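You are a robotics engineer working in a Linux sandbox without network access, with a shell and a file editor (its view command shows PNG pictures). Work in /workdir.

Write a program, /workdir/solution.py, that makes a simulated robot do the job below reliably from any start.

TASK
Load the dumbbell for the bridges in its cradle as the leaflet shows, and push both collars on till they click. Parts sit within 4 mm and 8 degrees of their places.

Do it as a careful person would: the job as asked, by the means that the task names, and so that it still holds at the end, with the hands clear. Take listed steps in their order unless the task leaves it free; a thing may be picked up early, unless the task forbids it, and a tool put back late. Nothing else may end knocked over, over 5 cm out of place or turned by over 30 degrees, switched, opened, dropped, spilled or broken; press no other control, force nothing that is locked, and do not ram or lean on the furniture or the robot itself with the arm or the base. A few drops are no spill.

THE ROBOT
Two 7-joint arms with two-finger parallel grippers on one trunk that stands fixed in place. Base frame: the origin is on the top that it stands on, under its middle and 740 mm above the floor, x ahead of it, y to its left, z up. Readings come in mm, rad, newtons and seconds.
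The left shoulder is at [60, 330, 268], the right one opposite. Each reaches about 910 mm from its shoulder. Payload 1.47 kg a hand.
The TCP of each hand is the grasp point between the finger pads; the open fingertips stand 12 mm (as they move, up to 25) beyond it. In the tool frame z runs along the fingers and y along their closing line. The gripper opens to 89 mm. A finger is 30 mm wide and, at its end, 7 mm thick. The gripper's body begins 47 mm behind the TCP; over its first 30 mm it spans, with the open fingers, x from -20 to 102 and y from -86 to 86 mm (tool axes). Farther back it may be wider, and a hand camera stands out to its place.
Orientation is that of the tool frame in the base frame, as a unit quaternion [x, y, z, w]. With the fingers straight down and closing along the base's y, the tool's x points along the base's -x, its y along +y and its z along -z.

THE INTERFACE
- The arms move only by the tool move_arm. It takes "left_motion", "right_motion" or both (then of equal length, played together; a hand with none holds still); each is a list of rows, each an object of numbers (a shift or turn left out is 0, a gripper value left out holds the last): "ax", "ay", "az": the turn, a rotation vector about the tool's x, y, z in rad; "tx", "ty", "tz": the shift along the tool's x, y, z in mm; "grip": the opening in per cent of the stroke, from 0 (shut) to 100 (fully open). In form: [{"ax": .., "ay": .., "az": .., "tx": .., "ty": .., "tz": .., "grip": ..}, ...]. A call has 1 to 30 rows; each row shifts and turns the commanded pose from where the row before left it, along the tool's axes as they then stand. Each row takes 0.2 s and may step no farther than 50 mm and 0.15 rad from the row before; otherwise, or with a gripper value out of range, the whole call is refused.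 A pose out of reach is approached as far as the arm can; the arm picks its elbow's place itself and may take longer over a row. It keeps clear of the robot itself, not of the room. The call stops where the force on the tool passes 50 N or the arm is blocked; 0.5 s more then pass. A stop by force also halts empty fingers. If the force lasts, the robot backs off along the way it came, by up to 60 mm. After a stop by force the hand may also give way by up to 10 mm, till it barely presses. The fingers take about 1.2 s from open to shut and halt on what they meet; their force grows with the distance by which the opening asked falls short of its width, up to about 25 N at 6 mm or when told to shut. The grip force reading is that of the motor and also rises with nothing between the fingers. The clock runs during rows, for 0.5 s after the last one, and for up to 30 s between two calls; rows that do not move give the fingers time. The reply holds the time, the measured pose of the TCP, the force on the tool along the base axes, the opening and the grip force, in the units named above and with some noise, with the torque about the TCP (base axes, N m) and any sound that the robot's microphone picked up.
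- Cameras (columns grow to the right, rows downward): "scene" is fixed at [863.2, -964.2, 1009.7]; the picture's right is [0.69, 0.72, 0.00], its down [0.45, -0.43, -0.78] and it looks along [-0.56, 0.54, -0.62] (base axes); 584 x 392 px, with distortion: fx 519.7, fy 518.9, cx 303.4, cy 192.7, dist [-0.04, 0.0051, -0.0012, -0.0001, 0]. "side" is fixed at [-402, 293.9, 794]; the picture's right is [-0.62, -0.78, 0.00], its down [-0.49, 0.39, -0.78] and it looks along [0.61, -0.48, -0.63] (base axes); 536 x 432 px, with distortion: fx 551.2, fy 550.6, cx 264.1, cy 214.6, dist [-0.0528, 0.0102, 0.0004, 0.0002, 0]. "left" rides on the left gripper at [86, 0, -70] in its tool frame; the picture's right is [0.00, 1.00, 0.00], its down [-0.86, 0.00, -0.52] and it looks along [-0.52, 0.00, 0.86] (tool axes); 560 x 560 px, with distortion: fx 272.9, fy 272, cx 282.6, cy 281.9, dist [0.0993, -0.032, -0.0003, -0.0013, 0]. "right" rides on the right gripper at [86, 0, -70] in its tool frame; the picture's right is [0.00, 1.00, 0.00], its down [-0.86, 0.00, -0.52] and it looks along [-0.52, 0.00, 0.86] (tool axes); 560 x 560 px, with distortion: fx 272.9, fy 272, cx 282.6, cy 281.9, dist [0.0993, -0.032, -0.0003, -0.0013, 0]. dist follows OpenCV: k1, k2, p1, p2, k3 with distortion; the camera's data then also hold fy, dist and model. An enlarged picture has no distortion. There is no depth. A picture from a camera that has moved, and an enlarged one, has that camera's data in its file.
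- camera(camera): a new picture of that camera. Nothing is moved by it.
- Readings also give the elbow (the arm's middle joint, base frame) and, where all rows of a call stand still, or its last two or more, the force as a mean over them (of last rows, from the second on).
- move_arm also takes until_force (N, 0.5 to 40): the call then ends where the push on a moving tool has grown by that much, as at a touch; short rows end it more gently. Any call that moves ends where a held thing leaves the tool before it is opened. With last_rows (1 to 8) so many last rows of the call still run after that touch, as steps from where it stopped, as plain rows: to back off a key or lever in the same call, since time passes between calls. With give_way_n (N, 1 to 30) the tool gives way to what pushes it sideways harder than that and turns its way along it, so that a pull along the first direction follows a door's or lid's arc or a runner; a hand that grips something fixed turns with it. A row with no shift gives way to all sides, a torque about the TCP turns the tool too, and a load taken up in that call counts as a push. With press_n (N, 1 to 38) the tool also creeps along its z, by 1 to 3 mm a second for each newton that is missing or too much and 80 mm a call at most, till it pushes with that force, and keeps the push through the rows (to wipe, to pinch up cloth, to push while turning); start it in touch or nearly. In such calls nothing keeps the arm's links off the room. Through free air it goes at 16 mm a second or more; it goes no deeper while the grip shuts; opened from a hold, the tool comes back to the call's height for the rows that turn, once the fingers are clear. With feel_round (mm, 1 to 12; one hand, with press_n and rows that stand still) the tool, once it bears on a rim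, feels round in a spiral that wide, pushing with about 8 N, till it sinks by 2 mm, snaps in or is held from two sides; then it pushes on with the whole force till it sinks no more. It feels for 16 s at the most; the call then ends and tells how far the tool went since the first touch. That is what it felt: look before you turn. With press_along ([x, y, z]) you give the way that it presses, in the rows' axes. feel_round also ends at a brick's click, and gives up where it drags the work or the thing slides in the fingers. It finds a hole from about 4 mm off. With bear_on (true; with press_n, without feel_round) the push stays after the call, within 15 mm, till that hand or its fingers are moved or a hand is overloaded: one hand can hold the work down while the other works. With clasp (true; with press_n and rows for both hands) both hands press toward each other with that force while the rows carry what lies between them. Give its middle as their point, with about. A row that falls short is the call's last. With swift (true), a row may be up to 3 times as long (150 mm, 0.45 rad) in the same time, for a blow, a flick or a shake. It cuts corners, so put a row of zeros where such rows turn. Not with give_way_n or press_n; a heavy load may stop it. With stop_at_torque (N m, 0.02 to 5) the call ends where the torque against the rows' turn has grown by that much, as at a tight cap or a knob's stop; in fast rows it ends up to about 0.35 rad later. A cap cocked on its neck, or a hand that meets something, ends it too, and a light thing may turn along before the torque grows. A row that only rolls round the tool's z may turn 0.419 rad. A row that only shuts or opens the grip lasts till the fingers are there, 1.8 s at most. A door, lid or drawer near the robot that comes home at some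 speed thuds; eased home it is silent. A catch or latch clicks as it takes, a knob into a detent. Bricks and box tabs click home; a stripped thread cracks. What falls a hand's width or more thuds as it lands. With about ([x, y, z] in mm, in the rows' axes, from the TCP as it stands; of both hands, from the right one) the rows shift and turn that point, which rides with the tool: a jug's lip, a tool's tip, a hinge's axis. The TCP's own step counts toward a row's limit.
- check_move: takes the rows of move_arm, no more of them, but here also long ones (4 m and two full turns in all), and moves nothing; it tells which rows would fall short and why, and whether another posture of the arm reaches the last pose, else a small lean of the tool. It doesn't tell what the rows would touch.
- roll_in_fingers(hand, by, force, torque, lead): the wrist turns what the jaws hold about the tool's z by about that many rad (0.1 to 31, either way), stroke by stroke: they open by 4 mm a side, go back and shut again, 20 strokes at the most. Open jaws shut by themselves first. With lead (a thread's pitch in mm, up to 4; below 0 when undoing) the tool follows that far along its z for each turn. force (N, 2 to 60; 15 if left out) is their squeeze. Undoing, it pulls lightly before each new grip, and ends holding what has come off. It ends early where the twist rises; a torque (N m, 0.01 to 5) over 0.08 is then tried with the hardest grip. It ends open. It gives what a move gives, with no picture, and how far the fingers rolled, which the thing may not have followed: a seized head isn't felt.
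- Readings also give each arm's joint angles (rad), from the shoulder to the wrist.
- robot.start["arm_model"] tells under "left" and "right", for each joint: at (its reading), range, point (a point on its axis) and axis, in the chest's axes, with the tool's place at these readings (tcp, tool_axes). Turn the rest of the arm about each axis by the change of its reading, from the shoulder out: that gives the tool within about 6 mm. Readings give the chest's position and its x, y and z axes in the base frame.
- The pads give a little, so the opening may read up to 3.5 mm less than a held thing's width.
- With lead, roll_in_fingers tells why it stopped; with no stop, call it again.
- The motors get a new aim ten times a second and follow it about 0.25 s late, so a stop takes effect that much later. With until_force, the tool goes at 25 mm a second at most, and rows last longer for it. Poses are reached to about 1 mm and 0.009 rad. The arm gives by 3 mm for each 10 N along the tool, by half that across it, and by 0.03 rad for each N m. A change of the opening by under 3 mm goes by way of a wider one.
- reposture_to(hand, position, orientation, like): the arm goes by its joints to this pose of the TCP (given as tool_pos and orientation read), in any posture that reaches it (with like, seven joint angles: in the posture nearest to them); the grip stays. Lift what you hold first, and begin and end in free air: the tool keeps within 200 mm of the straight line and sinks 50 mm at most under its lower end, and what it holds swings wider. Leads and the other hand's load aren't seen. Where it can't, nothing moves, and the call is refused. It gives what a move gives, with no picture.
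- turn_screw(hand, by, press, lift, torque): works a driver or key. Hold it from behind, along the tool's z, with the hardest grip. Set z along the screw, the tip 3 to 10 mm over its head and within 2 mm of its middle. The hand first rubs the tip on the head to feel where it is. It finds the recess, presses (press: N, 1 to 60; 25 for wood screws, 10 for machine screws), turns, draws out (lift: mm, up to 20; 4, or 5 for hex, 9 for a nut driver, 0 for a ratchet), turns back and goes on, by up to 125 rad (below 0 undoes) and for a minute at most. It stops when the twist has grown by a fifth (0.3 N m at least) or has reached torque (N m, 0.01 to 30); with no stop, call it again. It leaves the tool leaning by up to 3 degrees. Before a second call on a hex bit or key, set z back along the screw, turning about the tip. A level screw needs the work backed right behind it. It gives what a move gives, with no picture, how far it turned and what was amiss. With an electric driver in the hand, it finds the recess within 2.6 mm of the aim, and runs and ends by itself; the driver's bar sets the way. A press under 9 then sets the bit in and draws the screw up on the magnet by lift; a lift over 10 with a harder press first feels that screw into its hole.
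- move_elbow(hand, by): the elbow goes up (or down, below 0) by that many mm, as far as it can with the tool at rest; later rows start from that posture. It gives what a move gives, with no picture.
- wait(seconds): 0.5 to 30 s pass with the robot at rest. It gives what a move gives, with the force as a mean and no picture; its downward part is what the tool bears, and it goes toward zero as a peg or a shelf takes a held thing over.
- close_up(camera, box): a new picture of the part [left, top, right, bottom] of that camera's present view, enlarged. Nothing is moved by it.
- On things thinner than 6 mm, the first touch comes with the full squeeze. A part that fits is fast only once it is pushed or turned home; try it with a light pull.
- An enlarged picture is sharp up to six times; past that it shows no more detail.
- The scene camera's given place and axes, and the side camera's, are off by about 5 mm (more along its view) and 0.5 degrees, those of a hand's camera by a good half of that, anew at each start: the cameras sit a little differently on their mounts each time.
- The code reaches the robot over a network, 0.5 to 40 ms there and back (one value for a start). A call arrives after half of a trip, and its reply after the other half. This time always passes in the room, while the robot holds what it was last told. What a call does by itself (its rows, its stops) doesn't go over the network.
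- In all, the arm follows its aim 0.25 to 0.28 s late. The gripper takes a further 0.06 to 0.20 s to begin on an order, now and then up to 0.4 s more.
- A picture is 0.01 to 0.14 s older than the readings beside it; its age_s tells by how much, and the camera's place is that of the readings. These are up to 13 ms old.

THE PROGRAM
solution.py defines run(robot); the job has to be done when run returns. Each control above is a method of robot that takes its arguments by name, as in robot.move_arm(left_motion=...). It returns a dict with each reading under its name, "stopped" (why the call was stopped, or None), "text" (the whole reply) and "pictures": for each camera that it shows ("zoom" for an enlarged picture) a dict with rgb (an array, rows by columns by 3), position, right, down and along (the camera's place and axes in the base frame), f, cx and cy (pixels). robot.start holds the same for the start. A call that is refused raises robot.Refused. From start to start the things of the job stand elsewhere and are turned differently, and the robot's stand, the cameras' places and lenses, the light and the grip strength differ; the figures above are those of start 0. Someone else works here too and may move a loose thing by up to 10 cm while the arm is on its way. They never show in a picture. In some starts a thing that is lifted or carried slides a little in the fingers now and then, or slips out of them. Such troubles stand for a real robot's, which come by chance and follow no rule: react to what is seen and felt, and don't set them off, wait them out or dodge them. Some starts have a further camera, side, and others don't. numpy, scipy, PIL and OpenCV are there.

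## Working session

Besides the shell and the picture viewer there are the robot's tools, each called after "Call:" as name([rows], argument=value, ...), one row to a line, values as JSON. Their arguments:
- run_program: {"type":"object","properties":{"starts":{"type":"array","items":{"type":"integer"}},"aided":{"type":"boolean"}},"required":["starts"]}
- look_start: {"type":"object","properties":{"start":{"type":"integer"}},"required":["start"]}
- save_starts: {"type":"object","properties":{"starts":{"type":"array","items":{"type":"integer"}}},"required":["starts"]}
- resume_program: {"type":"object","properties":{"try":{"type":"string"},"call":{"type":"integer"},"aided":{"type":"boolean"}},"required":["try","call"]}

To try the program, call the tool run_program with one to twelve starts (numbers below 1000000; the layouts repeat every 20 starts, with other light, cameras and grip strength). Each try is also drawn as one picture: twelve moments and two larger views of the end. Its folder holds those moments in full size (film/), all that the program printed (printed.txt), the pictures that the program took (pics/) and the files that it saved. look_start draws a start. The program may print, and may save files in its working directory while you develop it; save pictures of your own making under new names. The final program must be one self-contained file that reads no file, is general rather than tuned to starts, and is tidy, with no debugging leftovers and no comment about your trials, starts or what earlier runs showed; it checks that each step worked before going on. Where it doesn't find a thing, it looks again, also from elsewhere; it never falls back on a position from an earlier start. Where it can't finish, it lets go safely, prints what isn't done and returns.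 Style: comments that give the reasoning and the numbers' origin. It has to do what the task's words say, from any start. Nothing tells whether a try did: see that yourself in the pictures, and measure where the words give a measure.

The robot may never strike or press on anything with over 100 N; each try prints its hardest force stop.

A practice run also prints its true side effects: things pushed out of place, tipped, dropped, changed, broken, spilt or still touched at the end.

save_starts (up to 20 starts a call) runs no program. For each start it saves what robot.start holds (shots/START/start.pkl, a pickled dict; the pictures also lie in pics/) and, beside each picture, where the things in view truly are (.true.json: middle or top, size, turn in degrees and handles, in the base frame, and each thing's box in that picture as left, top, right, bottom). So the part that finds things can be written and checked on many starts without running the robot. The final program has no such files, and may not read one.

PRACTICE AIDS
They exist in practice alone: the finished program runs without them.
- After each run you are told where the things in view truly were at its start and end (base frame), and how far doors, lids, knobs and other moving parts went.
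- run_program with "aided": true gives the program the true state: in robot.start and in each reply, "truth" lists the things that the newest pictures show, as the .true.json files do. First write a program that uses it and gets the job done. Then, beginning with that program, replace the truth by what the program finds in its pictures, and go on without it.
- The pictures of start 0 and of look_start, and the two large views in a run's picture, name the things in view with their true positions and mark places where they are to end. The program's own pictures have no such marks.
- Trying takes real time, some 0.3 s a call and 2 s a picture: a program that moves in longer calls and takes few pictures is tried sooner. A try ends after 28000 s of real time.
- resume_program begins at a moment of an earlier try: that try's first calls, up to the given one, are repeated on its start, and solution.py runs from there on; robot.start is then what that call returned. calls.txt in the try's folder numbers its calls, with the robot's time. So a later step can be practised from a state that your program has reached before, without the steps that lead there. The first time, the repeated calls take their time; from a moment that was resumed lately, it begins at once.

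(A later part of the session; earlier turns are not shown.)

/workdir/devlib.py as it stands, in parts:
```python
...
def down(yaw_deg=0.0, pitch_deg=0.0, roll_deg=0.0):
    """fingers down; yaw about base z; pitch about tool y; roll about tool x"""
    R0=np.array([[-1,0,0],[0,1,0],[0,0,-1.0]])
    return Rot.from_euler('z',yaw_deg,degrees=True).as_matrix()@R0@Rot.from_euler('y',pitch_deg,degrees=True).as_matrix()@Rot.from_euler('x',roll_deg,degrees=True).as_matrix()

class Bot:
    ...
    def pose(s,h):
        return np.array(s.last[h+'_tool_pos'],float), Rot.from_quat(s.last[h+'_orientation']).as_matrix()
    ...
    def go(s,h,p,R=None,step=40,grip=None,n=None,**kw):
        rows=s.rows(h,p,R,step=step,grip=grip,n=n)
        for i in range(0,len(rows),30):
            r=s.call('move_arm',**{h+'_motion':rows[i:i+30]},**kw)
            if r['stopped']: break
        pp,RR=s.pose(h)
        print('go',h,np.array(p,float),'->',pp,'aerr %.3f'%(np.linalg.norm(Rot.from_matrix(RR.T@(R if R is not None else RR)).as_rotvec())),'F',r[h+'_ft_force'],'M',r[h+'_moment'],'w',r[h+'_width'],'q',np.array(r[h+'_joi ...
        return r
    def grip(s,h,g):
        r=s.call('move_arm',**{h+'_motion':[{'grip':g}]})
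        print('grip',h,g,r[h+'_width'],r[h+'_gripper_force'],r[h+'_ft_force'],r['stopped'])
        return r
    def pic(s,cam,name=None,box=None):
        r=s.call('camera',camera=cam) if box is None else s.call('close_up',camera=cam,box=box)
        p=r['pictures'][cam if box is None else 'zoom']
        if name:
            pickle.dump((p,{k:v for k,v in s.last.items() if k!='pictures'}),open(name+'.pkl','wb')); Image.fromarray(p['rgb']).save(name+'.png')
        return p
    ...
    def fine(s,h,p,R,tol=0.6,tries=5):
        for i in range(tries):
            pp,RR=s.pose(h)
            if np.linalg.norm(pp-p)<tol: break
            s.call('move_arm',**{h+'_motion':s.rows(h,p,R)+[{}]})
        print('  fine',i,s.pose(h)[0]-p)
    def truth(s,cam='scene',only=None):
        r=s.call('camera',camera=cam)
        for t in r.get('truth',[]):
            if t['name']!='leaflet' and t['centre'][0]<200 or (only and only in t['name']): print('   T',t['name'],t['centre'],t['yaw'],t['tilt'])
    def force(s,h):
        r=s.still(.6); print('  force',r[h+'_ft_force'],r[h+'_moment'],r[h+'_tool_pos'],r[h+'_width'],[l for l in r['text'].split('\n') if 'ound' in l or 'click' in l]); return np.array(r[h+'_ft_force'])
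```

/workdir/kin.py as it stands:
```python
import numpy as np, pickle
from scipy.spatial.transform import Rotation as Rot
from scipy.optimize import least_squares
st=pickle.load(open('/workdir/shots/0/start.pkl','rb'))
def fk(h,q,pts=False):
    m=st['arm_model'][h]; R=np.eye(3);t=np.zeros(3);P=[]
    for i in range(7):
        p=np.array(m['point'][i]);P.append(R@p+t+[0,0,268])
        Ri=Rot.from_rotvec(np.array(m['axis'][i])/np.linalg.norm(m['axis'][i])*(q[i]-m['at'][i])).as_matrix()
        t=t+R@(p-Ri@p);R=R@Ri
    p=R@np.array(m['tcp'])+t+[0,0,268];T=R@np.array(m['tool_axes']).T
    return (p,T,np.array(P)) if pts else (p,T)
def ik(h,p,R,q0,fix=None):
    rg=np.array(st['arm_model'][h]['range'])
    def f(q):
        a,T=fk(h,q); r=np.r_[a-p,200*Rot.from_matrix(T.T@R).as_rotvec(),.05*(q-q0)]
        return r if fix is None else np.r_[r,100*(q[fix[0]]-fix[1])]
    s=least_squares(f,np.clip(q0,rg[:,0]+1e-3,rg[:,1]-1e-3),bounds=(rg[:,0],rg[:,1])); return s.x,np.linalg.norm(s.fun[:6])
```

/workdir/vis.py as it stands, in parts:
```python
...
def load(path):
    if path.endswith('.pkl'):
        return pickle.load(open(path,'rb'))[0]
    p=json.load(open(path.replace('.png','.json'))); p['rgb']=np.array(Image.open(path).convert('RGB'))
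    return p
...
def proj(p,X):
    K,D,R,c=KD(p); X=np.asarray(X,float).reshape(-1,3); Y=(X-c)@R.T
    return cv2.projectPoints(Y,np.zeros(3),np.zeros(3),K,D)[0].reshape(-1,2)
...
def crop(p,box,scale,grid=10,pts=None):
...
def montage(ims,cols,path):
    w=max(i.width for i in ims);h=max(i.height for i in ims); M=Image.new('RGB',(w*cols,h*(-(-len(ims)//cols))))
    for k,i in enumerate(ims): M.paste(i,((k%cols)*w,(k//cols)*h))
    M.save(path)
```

```bash
cd /workdir; cut -c1-260 runs/006_start1/printed.txt | grep -v -E '^(right_|chest|left_(ori|joint|elbow))' | head -62; python3 -c "
from vis import *
D='runs/006_start1/'
montage([Image.open(D+f'g{i}.png').resize((440,440)) for i in range(8)],4,'tmp/a.png')"
```

```text
go left [292.87 -41.4  318.27] -> [292.5 -41.7 318.2] aerr 0.002 F [-0.9, -0.2, 0.5] M [0.02, 0.0, -0.02] w 88.9 q [ 0.99 -0.14  0.02  1.93  0.    1.35 -0.57] None []
go left [266.43 -57.7  259.13] -> [266.3 -57.5 259.2] aerr 0.001 F [0.3, 0.1, 0.7] M [0.0, 0.02, -0.03] w 88.9 q [ 0.9  -0.12  0.17  2.08  0.02  1.18  1.04] None []
go left [240. -74. 200.] -> [240.3 -73.1 201.1] aerr 0.005 F [-0.1, -0.6, -0.1] M [-0.02, -0.01, -0.02] w 88.9 q [ 0.83 -0.07  0.31  2.19  0.02  1.01  2.66] None []
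go left [240. -74.  80.] -> [241.1 -75.   80. ] aerr 0.006 F [1.0, 0.0, 0.2] M [0.02, 0.03, -0.01] w 54.8 q [ 0.93  0.15  0.22  2.33 -0.05  0.65  2.73] None []
  fine 2 [-0.1 -0.3 -0.1]
go left [240. -74.  28.] -> [239.8 -73.9  28.5] aerr 0.001 F [0.1, 0.1, 0.2] M [-0.02, -0.01, 0.0] w 54.8 q [ 0.95  0.28  0.2   2.35 -0.11  0.52  2.77] None []
  force [-0.1, -0.8, 0.5] [0.0, -0.01, 0.0] [239.9, -74.1, 28.5] 54.8 []
grip left 0 29.6 28.2 [0.4, 0.9, 0.1] None
  force [-0.3, 3.4, 2.8] [-0.4, -0.02, 0.02] [239.9, -74.0, 28.4] 29.6 []
go left [240. -74. 120.] -> [240.9 -74.2 118.8] aerr 0.001 F [0.1, -0.5, -7.4] M [0.01, -0.01, -0.03] w 29.6 q [ 0.92  0.07  0.23  2.3  -0.02  0.77  2.71] None []
  force [0.3, -0.3, -5.6] [0.01, 0.04, 0.03] [241.0, -74.4, 118.7] 29.6 []
   T dumbbell bar [241.0, -74.0, 111.0] 94.0 90
go left [125. -50. 120.] -> [123.9 -48.3 120.7] aerr 0.005 F [0.5, -0.4, -6.9] M [-0.01, 0.01, -0.01] w 29.6 q [ 1.04 -0.12  0.37  2.5   0.07  0.76  2.92] None []
  fine 4 [ 0.3 -0.3 -0.2]
go left [125. -50.  64.] -> [124.9 -50.3  69.5] aerr 0.003 F [1.4, -0.8, -5.9] M [0.0, 0.0, 0.02] w 29.6 q [ 1.02  0.01  0.38  2.55 -0.01  0.58  2.98] stopped in row 10 (left hand): the force on the tool changed by as much as was asked; the commanded pose now 
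time: 31.2
left_tool_pos: [124.9, -50.3, 69.5]
left_ft_force: [1.4, -0.8, -5.9]
left_moment: [0.0, 0.0, 0.02]
left_width: 29.6
left_gripper_force: 28.1
left joints allow a turn about the tool's z of: [5.934, 0.0]
stopped in row 10 (left hand): the force on the tool changed by as much as was asked; the commanded pose now lies on the row's line, as far along as the tool got
  force [-0.2, 0.6, -6.3] [-0.04, -0.01, 0.01] [124.8, -50.0, 69.6] 29.6 []
   T dumbbell bar [125.0, -50.0, 62.0] 134.0 90
grip left 55 49.5 0.1 [-0.2, 0.3, -0.4] None
go left [125. -50. 160.] -> [124.5 -48.9 161.2] aerr 0.005 F [0.4, -0.2, -0.1] M [0.04, 0.02, 0.01] w 49.5 q [ 1.02 -0.21  0.38  2.45  0.1   0.89  2.89] None []
   T dumbbell bar [126.0, -50.0, 62.0] 180.0 90
go left [200.  50. 190.] -> [200.8  48.4 187.2] aerr 0.005 F [0.2, -0.9, -0.4] M [0.0, 0.01, -0.02] w 49.5 q [ 1.05 -0.5   0.05  2.63  0.03  1.01  1.87] None []
go left [248. 136. 150.] -> [249.5 137.8 151.8] aerr 0.003 F [-0.9, 0.6, -1.0] M [0.0, -0.03, 0.0] w 32.4 q [ 1.06 -0.65 -0.27  2.82 -0.2   0.96  0.95] None []
  fine 2 [ 0.2 -0.1 -0.1]
go left [248. 136.  97.] -> [247.4 135.5  96.6] aerr 0.004 F [0.4, 0.1, 0.1] M [0.0, -0.04, 0.02] w 32.4 q [ 1.05 -0.49 -0.29  2.9  -0.2   0.72  0.95] None []
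  force [-0.3, 0.0, 0.0] [-0.01, 0.02, -0.01] [247.4, 135.5, 96.8] 32.4 []
grip left 0 11.3 27.7 [-0.1, 0.7, 0.1] None
  force [0.0, -0.7, 0.4] [-0.02, 0.01, 0.0] [247.4, 135.5, 96.8] 10.7 []
g [-0.6 -0.5 43.8]
go left [248. 136. 150.] -> [247.  137.2 150.5] aerr 0.007 F [-0.1, 0.7, -4.8] M [0.02, 0.01, 0.0] w 10.7 q [ 1.06 -0.65 -0.26  2.83 -0.2   0.96  0.97] None []
  force [-0.1, 0.8, -5.6] [-0.01, -0.01, 0.0] [247.2, 137.1, 150.3] 10.7 []
   T dumbbell bar [126.0, -50.0, 62.0] 180.0 90
   T large weight plate [248.0, 137.0, 106.0] -174.0 90
   T large weight plate [248.0, 182.0, 53.0] 180.0 90
   T large weight plate [247.0, -236.0, 53.0] 180.0 90
   T large weight plate [247.0, -282.0, 53.0] 180.0 90
go left [200. 100. 150.] -> [199.2  99.3 150.7] aerr 0.006 F [0.3, 0.2, -4.3] M [-0.02, 0.0, 0.02] w 10.7 q [ 1.16 -0.63 -0.13  2.82 -0.1   0.95  1.11] None []
go left [159.4  94.5 105.2] -> [160.   93.7 104. ] aerr 0.005 F [-0.2, 0.7, -4.7] M [0.01, 0.0, 0.03] w 10.7 q [ 1.24 -0.56 -0.08  2.94 -0.06  0.77  1.21] None []
go left [124.4  94.5 105.2] -> [123.7  95.7 106.3] aerr 0.009 F [0.0, 0.1, -3.8] M [0.0, 0.03, 0.04] w 10.7 q [ 1.3  -0.65  0.    2.98  0.01  0.81  1.3 ] None []
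  fine 4 [ 1.  -0.1 -0.3]
  force [0.5, 0.5, -4.4] [0.02, -0.02, 0.02] [125.4, 91.3, 105.0] 10.7 []
   T dumbbell bar [126.0, -50.0, 62.0] 180.0 90
   T large weight plate [126.0, 91.0, 61.0] -169.0 89
go left [124.4  81.5 105.2] -> [123.8  81.9 104.9] aerr 0.008 F [-0.7, -0.1, -3.8] M [-0.04, 0.01, 0.0] w 10.7 q [ 1.3  -0.58  0.02  2.94  0.01  0.77  1.32] None []
  force [0.6, -0.1, -5.8] [-0.01, -0.01, -0.03] [123.8, 82.0, 104.9] 10.7 []
go left [124.4  73.5 105.2] -> [124.9  73.5 105.1] aerr 0.004 F [0.0, 0.2, -5.0] M [-0.04, -0.03, -0.03] w 10.7 q [ 1.31 -0.53  0.02  2.91  0.01  0.76  1.31] None []
  force [-0.4, -0.2, -4.6] [-0.01, -0.03, -0.04] [124.9, 73.7, 105.1] 10.7 []
go left [124.4  59.5 105.2] -> [124.5  58.3 105.1] aerr 0.006 F [-0.5, -0.6, -5.2] M [-0.01, 0.01, -0.04] w 10.7 q [ 1.31 -0.47  0.03  2.87  0.02  0.74  1.31] None []
  force [-0.5, -0.9, -5.4] [0.03, 0.03, -0.04] [124.5, 58.4, 105.2] 10.7 []
go left [124.4  39.5 105.2] -> [124.1  39.4 105.7] aerr 0.007 F [0.3, -0.9, -5.1] M [-0.02, -0.01, 0.0] w 10.7 q [ 1.31 -0.39  0.05  2.81  0.03  0.72  1.34] None []
  force [-0.9, 0.3, -4.6] [-0.02, -0.03, 0.02] [124.2, 39.4, 105.3] 10.7 []
go left [124.4  24.5 105.2] -> [123.8  25.4 104.8] aerr 0.007 F [0.8, 1.8, -5.4] M [0.06, 0.0, 0.0] w 10.7 q [ 1.31 -0.33  0.06  2.77  0.02  0.71  1.35] None []
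  force [-0.1, 2.4, -5.4] [0.1, 0.0, -0.01] [123.8, 25.3, 104.8] 10.7 []
go left [124.4  15.5 105.2] -> [124.5  24.3 106.3] aerr 0.009 F [-0.3, 4.4, -1.0] M [0.06, 0.05, -0.05] w 10.7 q [ 1.3  -0.33  0.07  2.76  0.02  0.72  1.35] stopped in row 3 (left hand): the force on the tool changed by as much as was asked; the commanded pose
  force [0.1, 3.1, -0.4] [0.05, 0.05, -0.04] [124.6, 24.4, 106.3] 10.7 []
```

View /workdir/tmp/a.png

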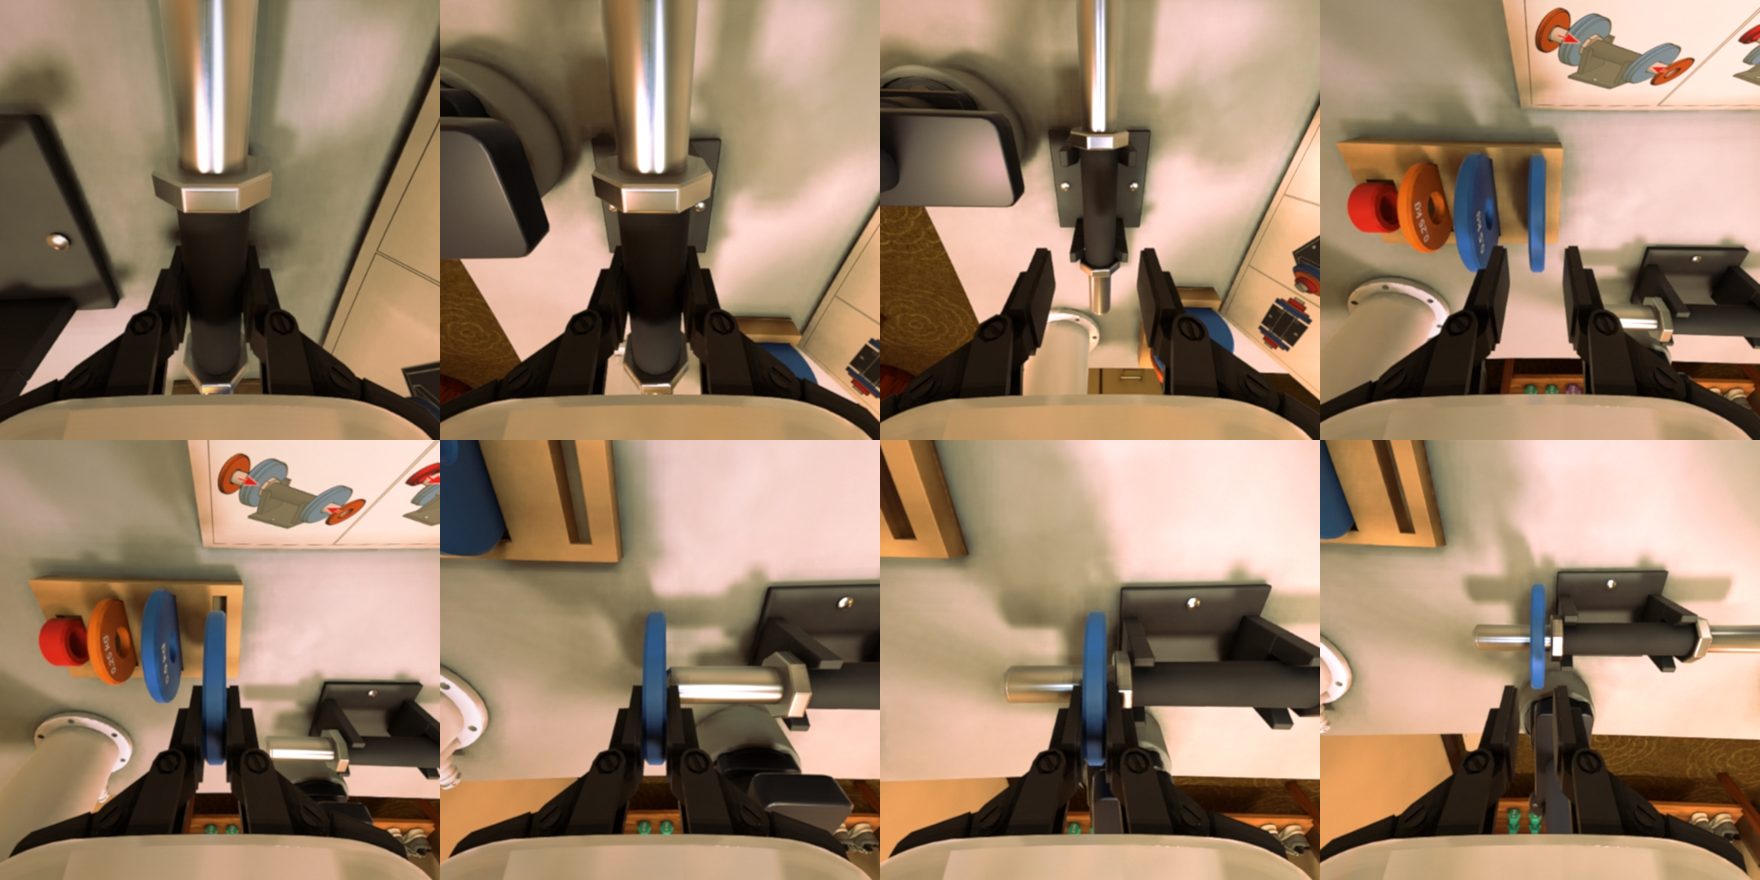

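```bash
cd /workdir; sed -i "s/'q',np.array(r\[h+'_joint angles'\]),r\['stopped'\],list(r.get('pictures',{})))/'q',np.array(r[h+'_joint angles']),(r['stopped'] or '')[:90],[l for l in r['text'].split('\\\\n') if 'ound' in l or 'click' in l or 'heard' in l])/" devlib.py; cat devlib.py > solution.py; cat >> solution.py <<'EOF'

def run(robot):
    b=Bot(robot); h='left'; y0=-50; A=np.array([125.5,y0,62])
    b.last=robot.wait(seconds=.5)
    def straddle(n):
        R=down(270)
        b.go(h,A+[0,125,110],R,grip=38); b.go(h,A+[0,125,14],R,step=10,until_force=6); b.pic(h,'s%d'%n)
        b.go(h,A+[0,70,14],R,step=3,until_force=10); b.force(h); b.truth()
        b.go(h,A+[0,125,14],R,step=10); b.go(h,A+[0,125,110],R,step=20); b.truth()
    def plate(P,up,ystop,off):
        R=down(180)
        b.go(h,P+[0,0,110],R,grip=30); b.fine(h,P+[0,0,100],R)
        b.go(h,P+[0,0,up],R,step=8,until_force=8); b.grip(h,0); b.force(h); g=b.pose(h)[0]-P; print('g',g)
        b.go(h,P+[0,0,up+45],R,step=10); b.force(h)
        b.go(h,[165,y0+150,P[2]+up+45],R,step=15)
        b.go(h,A+[0,145,0]+g+off,R,step=10); b.fine(h,A+[0,142,0]+g+off,R); b.force(h);b.truth()
        for y in(134,130,120,ystop):
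            r=b.go(h,A+[0,y,0]+g+off,R,step=3,until_force=10); b.force(h)
            if r['stopped']: break
        b.truth()
        b.grip(h,20); b.force(h); p=b.pose(h)[0]; b.go(h,p+[0,0,70],R,step=10); b.truth()
    straddle(0)
    plate(np.array([248,182,53]),44,95,np.array([2.0,0,0]))
    straddle(1)
    plate(np.array([247,228,43]),42,105,np.array([0,0,2.0]))
    straddle(2)
    R=down(270); P=np.array([243,274,37.])
    b.go(h,P+[0,7,140],R,grip=70); b.fine(h,P+[0,7,90],R); b.pic(h,'c0')
    b.go(h,P+[0,7,14],R,step=6,until_force=6); b.grip(h,0); b.force(h); g=b.pose(h)[0]-P; print('g',g); b.pic(h,'c1')
    b.go(h,P+[0,7,70],R,step=10); b.force(h); b.truth(only='collar')
    b.go(h,[165,y0+170,110],R,step=15)
    b.go(h,A+[0,150,0]+g,R,step=10); b.fine(h,A+[0,146,0]+g,R); b.force(h);b.truth(); b.pic(h,'c2')
    for y,f in((138,8),(130,8),(120,8),(112,8),(108,15),(104,20),(100,25),(98,30)):
        r=b.go(h,A+[0,y,0]+g,R,step=2,until_force=f); b.force(h); 
        if y<115: print(r['text'].split('chest axes')[0][-300:]); b.truth()
    b.pic(h,'c3')
    b.grip(h,65); p=b.pose(h)[0]; b.go(h,p+[0,0,90],R,step=10); b.truth(); b.pic(h,'c4')
EOF
```

```text
(no output)
```

Call:
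resume_program(try="006_start1", call=71, aided=true)

```text
start 1: the program ran to its end; ended at 246 s after 131 calls; force stops 0; side effects: pressed on wall rear with the arm or base; picture: runs/007_start1/film.png
truly, at the start (base frame, mm): dumbbell bar middle [240.0, -74.0, 20.0], turned 178.0 degrees; large weight plate middle [248.0, 136.0, 53.0], turned 180.0 degrees; large weight plate middle [248.0, 182.0, 53.0], turned 180.0 degrees; small weight plate middle [247.0, 228.0, 43.0], turned 180.0 degrees; large weight plate middle [247.0, -236.0, 53.0], turned 180.0 degrees; large weight plate middle [247.0, -282.0, 53.0], turned 180.0 degrees; small weight plate middle [243.0, -328.0, 43.0], turned 0.0 degrees; lock collar middle [243.0, 274.0, 37.0], turned 180.0 degrees; lock collar middle [243.0, -374.0, 37.0], turned 0.0 degrees; leaflet middle [415.0, -61.0, 133.0], turned -91.0 degrees
truly, at the end (base frame, mm): dumbbell bar middle [126.0, -52.0, 62.0], turned -180.0 degrees; large weight plate middle [126.0, 18.0, 61.0], turned -180.0 degrees; large weight plate middle [126.0, 29.0, 61.0], turned -180.0 degrees; small weight plate middle [126.0, 39.0, 61.0], turned -180.0 degrees; large weight plate middle [247.0, -236.0, 53.0], turned 180.0 degrees; large weight plate middle [247.0, -282.0, 53.0], turned 180.0 degrees; small weight plate middle [243.0, -328.0, 43.0], turned 0.0 degrees; lock collar middle [247.0, 274.0, 36.0], turned 2.0 degrees; lock collar middle [243.0, -374.0, 37.0], turned 0.0 degrees; leaflet middle [415.0, -61.0, 133.0], turned -91.0 degrees
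 of: [5.934, -0.698]
the left forearm leant on something, up to 54 N
chest position: [0.0, 0.0, 268.2]

   T dumbbell bar [126.0, -52.0, 62.0] -180.0 90
   T large weight plate [126.0, 18.0, 61.0] -180.0 90
   T large weight plate [126.0, 29.0, 61.0] -180.0 90
   T small weight plate [126.0, 39.0, 61.0] -180.0 90
go left [126.5  57.5  91.2] -> [237.  279.8  74.7] aerr 0.103 F [0.6, 0.5, -0.1] M [0.02, -0.04, -0.01] w 38.6 q [ 0.67 -0.95 -0.55  3.16 -0.6   0.97  2.37] stopped in row 4 (left hand): the arm was blocked (forearm on something outside); the comm []
  force [0.3, -0.3, -0.2] [0.02, -0.01, -0.01] [237.0, 279.7, 74.7] 38.6 []
0.0]
right_width: 88.9
right_gripper_force: 0.1
right_joint angles: [-1.124, -0.412, 0.532, 2.217, 0.213, 1.29, 2.454]
right_elbow: [49.8, -248.0, 554.6]
left joints allow a turn about the tool's z of: [5.934, -0.698]
the left forearm leant on something, up to 51 N
chest position: [0.0, 0.0, 268.2]

   T dumbbell bar [126.0, -52.0, 62.0] -180.0 90
   T large weight plate [126.0, 18.0, 61.0] -180.0 90
   T large weight plate [126.0, 29.0, 61.0] -180.0 90
   T small weight plate [126.0, 39.0, 61.0] -180.0 90
go left [126.5  55.5  91.2] -> [237.1 280.   74.8] aerr 0.107 F [1.0, -5.3, 2.1] M [-0.26, 0.03, -0.03] w 38.6 q [ 0.67 -0.95 -0.55  3.16 -0.6   0.97  2.37] stopped in row 3 (left hand): the arm was blocked (forearm on something outside); the comm []
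  force [0.9, -4.0, 0.3] [-0.18, -0.02, -0.02] [237.2, 280.2, 74.7] 38.6 []
01]
right_width: 88.9
right_gripper_force: 0.0
right_joint angles: [-1.124, -0.412, 0.532, 2.217, 0.213, 1.29, 2.454]
right_elbow: [49.8, -248.0, 554.6]
left joints allow a turn about the tool's z of: [5.934, -0.698]
the left forearm leant on something, up to 46 N
chest position: [0.0, -0.2, 268.2]

   T dumbbell bar [126.0, -52.0, 62.0] -180.0 90
   T large weight plate [126.0, 18.0, 61.0] -180.0 90
   T large weight plate [126.0, 29.0, 61.0] -180.0 90
   T small weight plate [126.0, 39.0, 61.0] -180.0 90
grip left 65 57.8 0.0 [-1.1, 0.0, 0.4] None
go left [237.3 280.6 164.6] -> [236.8 281.   74.2] aerr 0.108 F [-1.2, 0.7, -0.1] M [0.03, -0.01, -0.01] w 57.8 q [ 0.67 -0.95 -0.55  3.16 -0.6   0.97  2.37] stopped in row 1 (left hand): the arm was blocked (forearm on something outside); the comm []
   T dumbbell bar [126.0, -52.0, 62.0] -180.0 90
   T large weight plate [126.0, 18.0, 61.0] -180.0 90
   T large weight plate [126.0, 29.0, 61.0] -180.0 90
   T small weight plate [126.0, 39.0, 61.0] -180.0 90
```

```bash
cd /workdir; grep -v -E '^(right_|chest|left_(ori|joint|elbow)|$|0\.0\])' runs/007_start1/printed.txt | grep -v -E 'T dumbbell bar .126.0, -52.0, 62.0|T large weight plate .126.0, 18.0, 61' | sed 's/the force on the tool changed by as much as was asked.*/UNTIL/; s/aerr//' | cut -c1-215 | head -105
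```

```text
go left [125.5  75.  172. ] -> [126.1  74.8 173.3]  0.003 F [-0.3, -0.5, 0.0] M [0.01, -0.01, -0.02] w 33.8 q [ 0.98 -0.73  0.33  2.79  0.25  1.07  2.68]  []
go left [125.5  75.   76. ] -> [125.   76.3  76.2]  0.003 F [-0.4, 0.2, -0.1] M [0.02, -0.01, 0.0] w 33.8 q [ 0.99 -0.46  0.4   2.95  0.3   0.65  2.68]  []
go left [125.5  20.   76. ] -> [125.   39.9  75.7]  0.004 F [0.5, 1.5, 0.5] M [-0.03, 0.02, -0.01] w 33.8 q [ 0.94 -0.32  0.46  2.84  0.25  0.6   2.74] stopped in row 14 (left hand): UNTIL
  force [0.8, 0.7, 0.4] [-0.04, 0.0, 0.0] [124.9, 40.0, 75.7] 33.8 []
   T large weight plate [126.0, 19.0, 61.0] 179.0 90
go left [125.5  75.   76. ] -> [125.7  75.2  76.6]  0.004 F [-0.1, 0.2, 0.1] M [-0.01, 0.0, -0.03] w 33.8 q [ 0.97 -0.46  0.42  2.94  0.3   0.65  2.68]  []
go left [125.5  75.  172. ] -> [126.1  73.5 171.7]  0.004 F [0.6, 0.3, -0.1] M [-0.03, 0.0, 0.03] w 33.8 q [ 0.97 -0.72  0.33  2.79  0.25  1.06  2.68]  []
   T large weight plate [126.0, 19.0, 61.0] 180.0 90
go left [248. 182. 163.] -> [238.8 175.7 162.1]  0.102 F [-0.5, 0.0, -0.1] M [-0.01, -0.02, -0.02] w 26.7 q [ 0.95 -0.82 -0.23  2.88 -0.2   1.09  0.99] stopped in row 13 (left hand): the arm was blocked (forearm on 
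  fine 1 [ 0.4 -0.1  0.2]
go left [248. 182.  97.] -> [247.4 182.2  96.3]  0.009 F [-0.8, 0.3, -0.3] M [0.05, -0.01, 0.02] w 26.7 q [ 0.93 -0.65 -0.32  2.99 -0.27  0.8   0.86]  []
grip left 0 10.6 28.2 [0.9, -0.1, 0.6] None
  force [0.5, 0.0, 0.0] [-0.02, 0.04, 0.0] [247.5, 182.2, 96.3] 10.6 []
g [-0.5  0.2 43.3]
go left [248. 182. 142.] -> [247.8 182.6 142.8]  0.007 F [0.5, -0.2, -4.9] M [0.02, 0.02, 0.01] w 10.6 q [ 0.94 -0.8  -0.3   2.92 -0.25  1.    0.86]  []
  force [0.7, -0.7, -4.7] [0.01, 0.01, 0.01] [247.8, 182.7, 142.6] 10.6 []
go left [165. 100. 142.] -> [165.1  99.5 142.6]  0.003 F [0.2, 0.4, -4.9] M [0.0, 0.05, 0.03] w 10.6 q [ 1.19 -0.69 -0.05  2.89 -0.04  0.94  1.18]  []
go left [127.   95.2 105.3] -> [126.4  96.1 104.2]  0.003 F [-0.2, -0.1, -4.1] M [-0.03, -0.01, 0.0] w 10.6 q [ 1.26 -0.64  0.04  2.98  0.03  0.8   1.27]  []
  fine 4 [0.2 0.5 0.2]
  force [0.4, 0.5, -4.5] [-0.01, 0.01, -0.02] [127.1, 92.7, 105.5] 10.6 []
   T large weight plate [126.0, 19.0, 61.0] 180.0 90
   T large weight plate [127.0, 93.0, 62.0] -172.0 90
go left [127.   84.2 105.3] -> [127.1  84.8 104.8]  0.006 F [-0.6, 0.7, -4.6] M [0.03, 0.02, -0.02] w 10.6 q [ 1.26 -0.58  0.04  2.95  0.04  0.78  1.27]  []
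  force [-1.1, 1.2, -6.3] [0.05, 0.05, 0.02] [127.2, 84.7, 104.8] 10.6 []
go left [127.   80.2 105.3] -> [127.2  79.6 105.5]  0.008 F [-0.9, 0.7, -7.2] M [0.03, 0.07, -0.04] w 10.6 q [ 1.26 -0.56  0.06  2.93  0.04  0.77  1.28]  []
  force [-1.5, -0.2, -5.2] [0.02, 0.05, -0.01] [127.3, 79.7, 105.5] 10.6 []
go left [127.   70.2 105.3] -> [127.1  69.  104.8]  0.003 F [-1.8, -0.6, -4.4] M [0.01, 0.0, 0.0] w 10.6 q [ 1.26 -0.51  0.07  2.9   0.04  0.75  1.29]  []
  force [-0.7, -0.8, -4.5] [0.0, 0.01, 0.0] [127.1, 69.2, 105.3] 10.6 []
go left [127.   45.2 105.3] -> [127.   45.9 105.2]  0.004 F [0.1, 0.2, -4.8] M [0.01, -0.01, 0.02] w 10.6 q [ 1.26 -0.41  0.09  2.83  0.05  0.72  1.3 ]  []
  force [0.5, 0.5, -5.2] [-0.01, -0.02, -0.02] [127.0, 46.2, 105.2] 10.6 []
   T dumbbell bar [125.0, -52.0, 62.0] 179.0 90
   T large weight plate [126.0, 19.0, 61.0] 179.0 90
   T large weight plate [127.0, 46.0, 62.0] -167.0 89
grip left 20 17.6 0.1 [-0.8, 2.6, 0.0] None
  force [-0.5, 2.6, 0.1] [0.02, 0.0, -0.05] [126.9, 45.5, 105.7] 17.6 []
go left [126.9  45.5 175.7] -> [126.4  44.6 175.9]  0.004 F [-0.7, -0.6, 0.7] M [0.0, -0.01, 0.03] w 17.8 q [ 1.28 -0.56  0.06  2.71  0.04  1.    1.31]  []
   T dumbbell bar [125.0, -52.0, 62.0] 179.0 90
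   T large weight plate [126.0, 19.0, 61.0] 178.0 90
   T large weight plate [126.0, 45.0, 61.0] 179.0 90
go left [125.5  75.  172. ] -> [127.2  75.5 171.5]  0.004 F [0.6, -0.6, 0.1] M [0.02, 0.01, 0.0] w 34.1 q [ 0.95 -0.74  0.35  2.8   0.26  1.06  2.66]  []
go left [125.5  75.   76. ] -> [124.6  76.2  75.2]  0.003 F [0.2, 0.5, 0.7] M [-0.03, 0.0, -0.02] w 34.1 q [ 0.94 -0.47  0.46  2.95  0.34  0.65  2.65]  []
go left [125.5  20.   76. ] -> [125.7  51.   76.4]  0.004 F [0.3, 1.4, -0.3] M [-0.02, 0.01, -0.01] w 34.1 q [ 0.9  -0.37  0.5   2.87  0.3   0.62  2.69] stopped in row 11 (left hand): UNTIL
  force [0.2, -0.1, -0.3] [-0.02, -0.01, 0.0] [125.7, 51.1, 76.3] 34.1 []
   T large weight plate [126.0, 29.0, 61.0] 180.0 90
go left [125.5  75.   76. ] -> [125.2  75.4  76.2]  0.004 F [0.0, 0.3, 0.0] M [-0.02, 0.01, -0.02] w 34.1 q [ 0.93 -0.47  0.47  2.94  0.34  0.66  2.65]  []
go left [125.5  75.  172. ] -> [125.2  75.7 172.4]  0.007 F [-0.6, -0.2, 0.3] M [0.04, 0.01, -0.03] w 34.1 q [ 0.94 -0.74  0.37  2.79  0.28  1.07  2.66]  []
   T large weight plate [126.0, 29.0, 61.0] 180.0 90
go left [247. 228. 153.] -> [200.2 168.6 159.2]  0.601 F [-0.5, -0.7, 0.5] M [-0.03, 0.01, 0.01] w 26.9 q [ 0.95 -0.93 -0.11  2.95 -0.09  1.13  1.53] stopped in row 10 (left hand): the arm was blocked (forearm on so
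  fine 3 [-0.1 -0.4  0.3]
go left [247. 228.  85.] -> [246.2 229.3  84.7]  0.005 F [0.7, 0.4, 0.1] M [-0.03, 0.01, -0.01] w 26.9 q [ 0.71 -0.77 -0.31  3.09 -0.29  0.81  0.69]  []
grip left 0 8.6 27.7 [0.0, -0.3, -0.2] None
  force [0.4, -0.5, -1.1] [-0.09, 0.0, 0.03] [246.3, 229.2, 84.7] 8.6 []
g [-0.7  1.2 41.7]
go left [247. 228. 130.] -> [246.5 228.  129.6]  0.005 F [0.3, -0.5, -2.5] M [0.01, 0.04, 0.03] w 8.6 q [ 0.74 -0.91 -0.28  3.01 -0.26  1.03  0.7 ]  []
  force [-1.0, -0.5, -2.8] [0.0, 0.0, 0.02] [246.8, 228.4, 129.6] 8.6 []
go left [165. 100. 130.] -> [165.4  98.3 128.5]  0.007 F [-0.1, 0.2, -2.5] M [-0.03, 0.02, -0.03] w 8.6 q [ 1.1  -0.65  0.05  2.91  0.03  0.88  1.12]  []
go left [124.8  96.2 105.7] -> [126.5  97.9 107.3]  0.007 F [-0.3, -0.7, -3.6] M [0.0, -0.06, 0.0] w 8.6 q [ 1.19 -0.66  0.13  2.98  0.11  0.82  1.21]  []
  fine 2 [ 0.3  0.4 -0.2]
  force [0.6, 1.1, -2.2] [-0.03, -0.03, -0.02] [125.1, 93.5, 105.5] 8.6 []
   T large weight plate [126.0, 29.0, 61.0] 180.0 90
   T small weight plate [126.0, 93.0, 64.0] -167.0 89
go left [124.8  85.2 105.7] -> [125.   85.6 105.9]  0.007 F [-0.2, 0.6, -2.2] M [-0.02, -0.01, 0.0] w 8.6 q [ 1.19 -0.6   0.14  2.95  0.12  0.79  1.22]  []
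  force [-0.2, 0.2, -3.2] [0.03, 0.02, -0.02] [125.0, 85.6, 105.9] 8.6 []
go left [124.8  81.2 105.7] -> [124.   82.4 104.6]  0.012 F [2.6, 5.2, -4.1] M [0.29, -0.07, 0.05] w 8.6 q [ 1.18 -0.57  0.16  2.94  0.11  0.78  1.24]  []
  force [2.2, 4.7, -4.1] [0.26, -0.09, 0.09] [124.0, 82.4, 104.6] 8.6 []
go left [124.8  71.2 105.7] -> [124.3  69.7 104.5]  0.006 F [-0.8, 3.2, -11.0] M [0.09, 0.0, -0.01] w 8.6 q [ 1.18 -0.52  0.17  2.9   0.12  0.76  1.24]  []
  force [1.2, 2.1, -11.0] [0.11, -0.02, 0.0] [124.2, 69.9, 104.6] 8.6 []
go left [124.8  56.2 105.7] -> [124.7  56.5 104.6]  0.006 F [-0.7, 1.1, -12.4] M [0.08, 0.11, 0.04] w 8.6 q [ 1.18 -0.46  0.18  2.86  0.12  0.74  1.25]  []
  force [-1.3, 2.0, -11.4] [0.07, 0.1, 0.0] [124.9, 56.5, 104.6] 8.6 []
   T dumbbell bar [125.0, -52.0, 62.0] 180.0 90
   T large weight plate [125.0, 19.0, 61.0] 180.0 90
   T large weight plate [125.0, 30.0, 61.0] 180.0 90
   T small weight plate [125.0, 57.0, 63.0] 165.0 91
grip left 20 16.8 0.2 [0.7, 5.8, 2.1] None
  force [0.0, 5.9, 2.8] [-0.04, 0.0, -0.01] [125.2, 56.7, 105.0] 16.8 []
go left [125.2  56.7 175. ] -> [125.2  55.7 178.9]  0.006 F [0.3, 1.1, 0.3] M [0.01, 0.01, 0.01] w 18.0 q [ 1.16 -0.63  0.17  2.73  0.11  1.03  1.25]  []
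   T large weight plate [126.0, 19.0, 61.0] 180.0 90
   T large weight plate [126.0, 30.0, 61.0] 180.0 90
   T small weight plate [126.0, 55.0, 61.0] -180.0 90
go left [125.5  75.  172. ] -> [125.5  75.2 172.4]  0.005 F [-0.2, -0.8, -1.7] M [-0.03, 0.0, 0.03] w 34.0 q [ 0.84 -0.76  0.46  2.78  0.35  1.09  2.59]  []
go left [125.5  75.   76. ] -> [124.4  75.2  76.7]  0.004 F [-0.4, 1.1, 0.4] M [0.01, 0.04, 0.04] w 34.0 q [ 0.83 -0.5   0.59  2.94  0.45  0.68  2.58]  []
go left [125.5  20.   76. ] -> [126.2  59.4  76.2]  0.005 F [-0.9, 0.1, 1.6] M [-0.04, 0.0, -0.02] w 34.0 q [ 0.8  -0.43  0.62  2.89  0.42  0.65  2.6 ] stopped in row 8 (left hand): UNTIL
  force [0.9, 1.4, 1.1] [-0.01, 0.01, -0.02] [126.0, 59.6, 75.6] 34.0 []
   T large weight plate [126.0, 29.0, 61.0] -180.0 90
   T small weight plate [126.0, 39.0, 61.0] -180.0 90
go left [125.5  75.   76. ] -> [125.6  74.9  76.5]  0.006 F [-0.2, -0.4, 0.1] M [0.0, 0.0, -0.02] w 34.0 q [ 0.82 -0.5   0.6   2.93  0.44  0.68  2.59]  []
go left [125.5  75.  172. ] -> [124.   74.5 171.5]  0.005 F [-0.1, 0.5, -0.1] M [0.01, 0.0, 0.01] w 34.0 q [ 0.82 -0.78  0.48  2.79  0.38  1.09  2.57]  []
   T large weight plate [126.0, 29.0, 61.0] -180.0 90
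   T small weight plate [126.0, 39.0, 61.0] -180.0 90
go left [243. 281. 177.] -> [242.6 281.7 178.3]  0.003 F [0.6, -0.2, -0.6] M [-0.01, 0.01, -0.01] w 61.9 q [ 0.43 -1.11 -0.16  2.96 -0.14  1.3   1.97]  []
  fine 2 [0.5 0.2 0.2]
go left [243. 281.  51.] -> [244.1 281.5  66.3]  0.010 F [-0.4, -0.3, -0.5] M [0.0, -0.01, 0.0] w 61.9 q [ 0.67 -0.92 -0.68  3.16 -0.68  0.9   2.25] stopped in row 12 (left hand): the arm was blocked (forearm on som
grip left 0 40.1 28.2 [-0.7, 0.2, -0.4] None
  force [-1.1, -0.3, 0.5] [0.0, 0.0, -0.04] [244.0, 281.5, 66.2] 40.1 []
g [ 1.   7.5 29.2]
go left [243. 281. 107.] -> [243.8 281.4  66.4]  0.015 F [-0.4, 0.5, 1.7] M [0.03, -0.02, -0.03] w 40.1 q [ 0.66 -0.92 -0.68  3.16 -0.67  0.9   2.23] stopped in row 2 (left hand): the arm was blocked (forearm on som
  force [0.4, 0.5, 0.3] [0.0, -0.03, 0.02] [243.9, 281.2, 66.4] 40.1 []
   T large weight plate [126.0, 29.0, 61.0] -180.0 90
   T small weight plate [126.0, 39.0, 61.0] -180.0 90
   T lock collar [244.0, 273.0, 37.0] 165.0 91
   T lock collar [243.0, -374.0, 37.0] 0.0 90
go left [165. 120. 110.] -> [243.6 281.1  66.5]  0.013 F [-0.5, 0.1, -1.4] M [0.02, -0.01, 0.01] w 40.1 q [ 0.66 -0.92 -0.68  3.16 -0.68  0.9   2.25] stopped in row 2 (left hand): the arm was blocked (forearm on som
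go left [126.5 107.5  91.2] -> [243.6 282.7  66.8]  0.011 F [0.6, -6.7, 1.2] M [-0.3, -0.04, -0.09] w 40.1 q [ 0.67 -0.92 -0.69  3.16 -0.68  0.91  2.25] stopped in row 2 (left hand): the arm was blocked (forearm on 
  fine 4 [116.  182.9 -19.8]
  force [-1.3, 0.6, 0.3] [0.02, 0.03, 0.02] [242.3, 286.3, 71.3] 39.5 []
```

View /workdir/runs/007_start1/film.png

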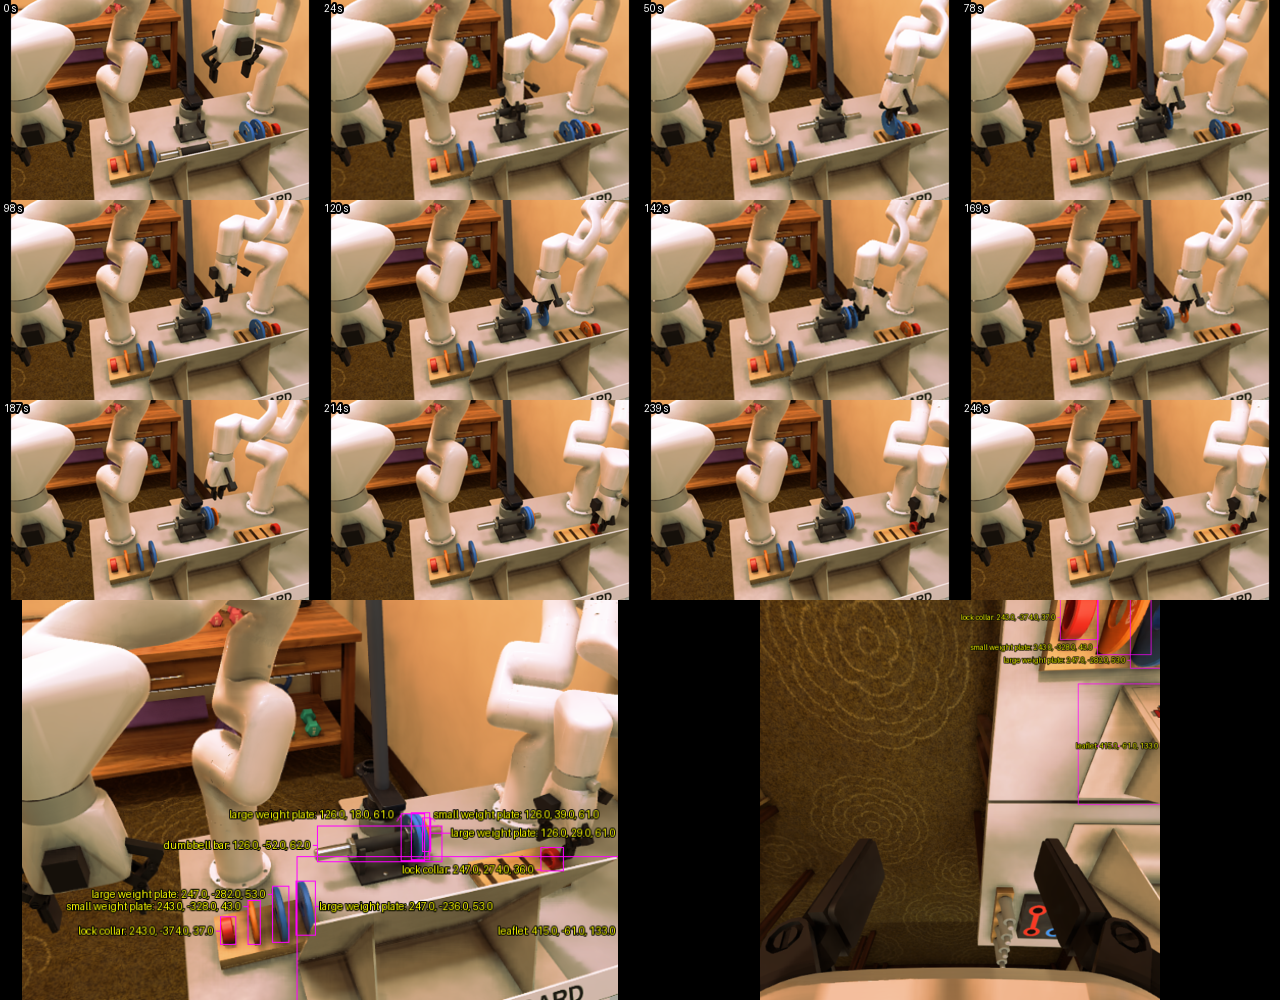

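```bash
cd /workdir; cat >> kin.py <<'EOF'
def frames(h,q):
    m=st['arm_model'][h]; R=np.eye(3);t=np.zeros(3);P=[];A=[]
    for i in range(7):
        p=np.array(m['point'][i]);a=np.array(m['axis'][i])/np.linalg.norm(m['axis'][i]);P.append(R@p+t+[0,0,268]);A.append(R@a)
        Ri=Rot.from_rotvec(a*(q[i]-m['at'][i])).as_matrix()
        t=t+R@(p-Ri@p);R=R@Ri
    return np.array(P),np.array(A)
def down(yaw_deg=0.0, pitch_deg=0.0, roll_deg=0.0):
    R0=np.array([[-1,0,0],[0,1,0],[0,0,-1.0]])
    return Rot.from_euler('z',yaw_deg,degrees=True).as_matrix()@R0@Rot.from_euler('y',pitch_deg,degrees=True).as_matrix()@Rot.from_euler('x',roll_deg,degrees=True).as_matrix()
np.set_printoptions(precision=2,suppress=True,linewidth=170)
EOF
python3 -c "
from kin import *
D=[(-150,1,[0.64,-0.56,0.24,2.51,0.14,1.18,0.79]),(-50,1,[0.95,-0.82,-0.23,2.88,-0.2,1.09,0.99]),(-50,1,[0.95,-0.93,-0.11,2.95,-.09,1.13,1.53]),(-50,1,[0.67,-0.92,-0.68,3.16,-.68,.9,2.25]),
(-50,0,[1.06,-0.65,-0.27,2.82,0,0,0]),(-50,0,[0.94,-0.8,-0.3,2.92,0,0,0]),(-50,0,[0.74,-0.91,-0.28,3.01,0,0,0]),(-50,0,[0.95,-0.74,0.35,2.8,0,0,0]),(-50,0,[0.43,-1.11,-0.16,2.96,0,0,0]),(-50,0,[ 1.14,-0.69,-0.14,2.62,0,0,0]),(-50,0,[0.69,-0.96,-0.18,2.92,0,0,0]),(-50,0,[1.3,-0.65,0,2.98,0,0,0]),(-150,0,[0.8,-0.23,0.4,2.25,0,0,0])]
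for y0,c,q in D:
    P,A=frames('left',q); f=-A[4]; 
    print(y0,c,'elbow',P[3],'ax',A[3],'fore',f,[round(P[3][1]+d*A[3][1]-y0) for d in(0,50,80,110)])
"
python3 -c "
from vis import *
from kin import frames
S=lambda s:pickle.load(open(f'shots/{s}/start.pkl','rb'))
ims=[]
for s,c in [(1,'side'),(6,'scene'),(9,'scene')]:
  d=S(s);p=d['pictures'][c];pts=[]
  for h in('left','right'):
    P,A=frames(h,d[h+'_joint angles'])
    pts+=[P[3]+A[3]*t for t in range(-100,101,20)]+[P[1]+A[1]*t for t in range(-100,101,20)]+[P[4]+A[4]*t for t in range(-340,341,20) if np.linalg.norm(P[4]+A[4]*t-P[3])<355]
  ims.append(crop(p,(0,0,584,432),1,0,proj(p,pts)))
montage(ims,3,'tmp/a.png')
"
```

```text
-150 1 elbow [-37.66 387.14 543.33] ax [0.74 0.66 0.13] fore [ 0.65 -0.66 -0.38] [537, 570, 590, 610]
-50 1 elbow [-34.62 482.86 505.26] ax [ 0.7   0.69 -0.17] fore [ 0.56 -0.68 -0.47] [533, 568, 588, 609]
-50 1 elbow [-53.82 499.04 484.98] ax [ 0.77  0.63 -0.09] fore [ 0.54 -0.72 -0.44] [549, 581, 600, 619]
-50 1 elbow [-82.87 485.28 477.97] ax [ 0.18  0.85 -0.5 ] fore [ 0.61 -0.5  -0.62] [535, 578, 603, 628]
-50 0 elbow [  5.19 456.41 531.87] ax [ 0.74  0.66 -0.16] fore [ 0.47 -0.67 -0.57] [506, 539, 559, 579]
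-50 0 elbow [-30.86 480.68 508.11] ax [ 0.65  0.73 -0.21] fore [ 0.55 -0.65 -0.53] [531, 567, 589, 611]
-50 0 elbow [-78.21 475.82 487.65] ax [ 0.52  0.82 -0.22] fore [ 0.66 -0.55 -0.51] [526, 567, 592, 616]
-50 0 elbow [-48.4  450.62 517.62] ax [0.91 0.34 0.23] fore [ 0.41 -0.77 -0.48] [501, 518, 528, 538]
-50 0 elbow [-154.14  437.39  444.69] ax [ 0.35  0.93 -0.14] fore [ 0.88 -0.37 -0.28] [487, 534, 562, 589]
-50 0 elbow [  5.49 466.11 527.06] ax [ 0.85  0.51 -0.09] fore [ 0.45 -0.82 -0.35] [516, 542, 557, 572]
-50 0 elbow [-96.32 471.18 478.34] ax [ 0.55  0.82 -0.15] fore [ 0.74 -0.56 -0.38] [521, 562, 587, 612]
-50 0 elbow [ 23.73 460.61 533.02] ax [ 0.96  0.27 -0.  ] fore [ 0.19 -0.7  -0.69] [511, 524, 532, 540]
-150 0 elbow [ 31.58 329.92 564.32] ax [0.92 0.37 0.09] fore [ 0.37 -0.81 -0.45] [480, 498, 510, 521]
```

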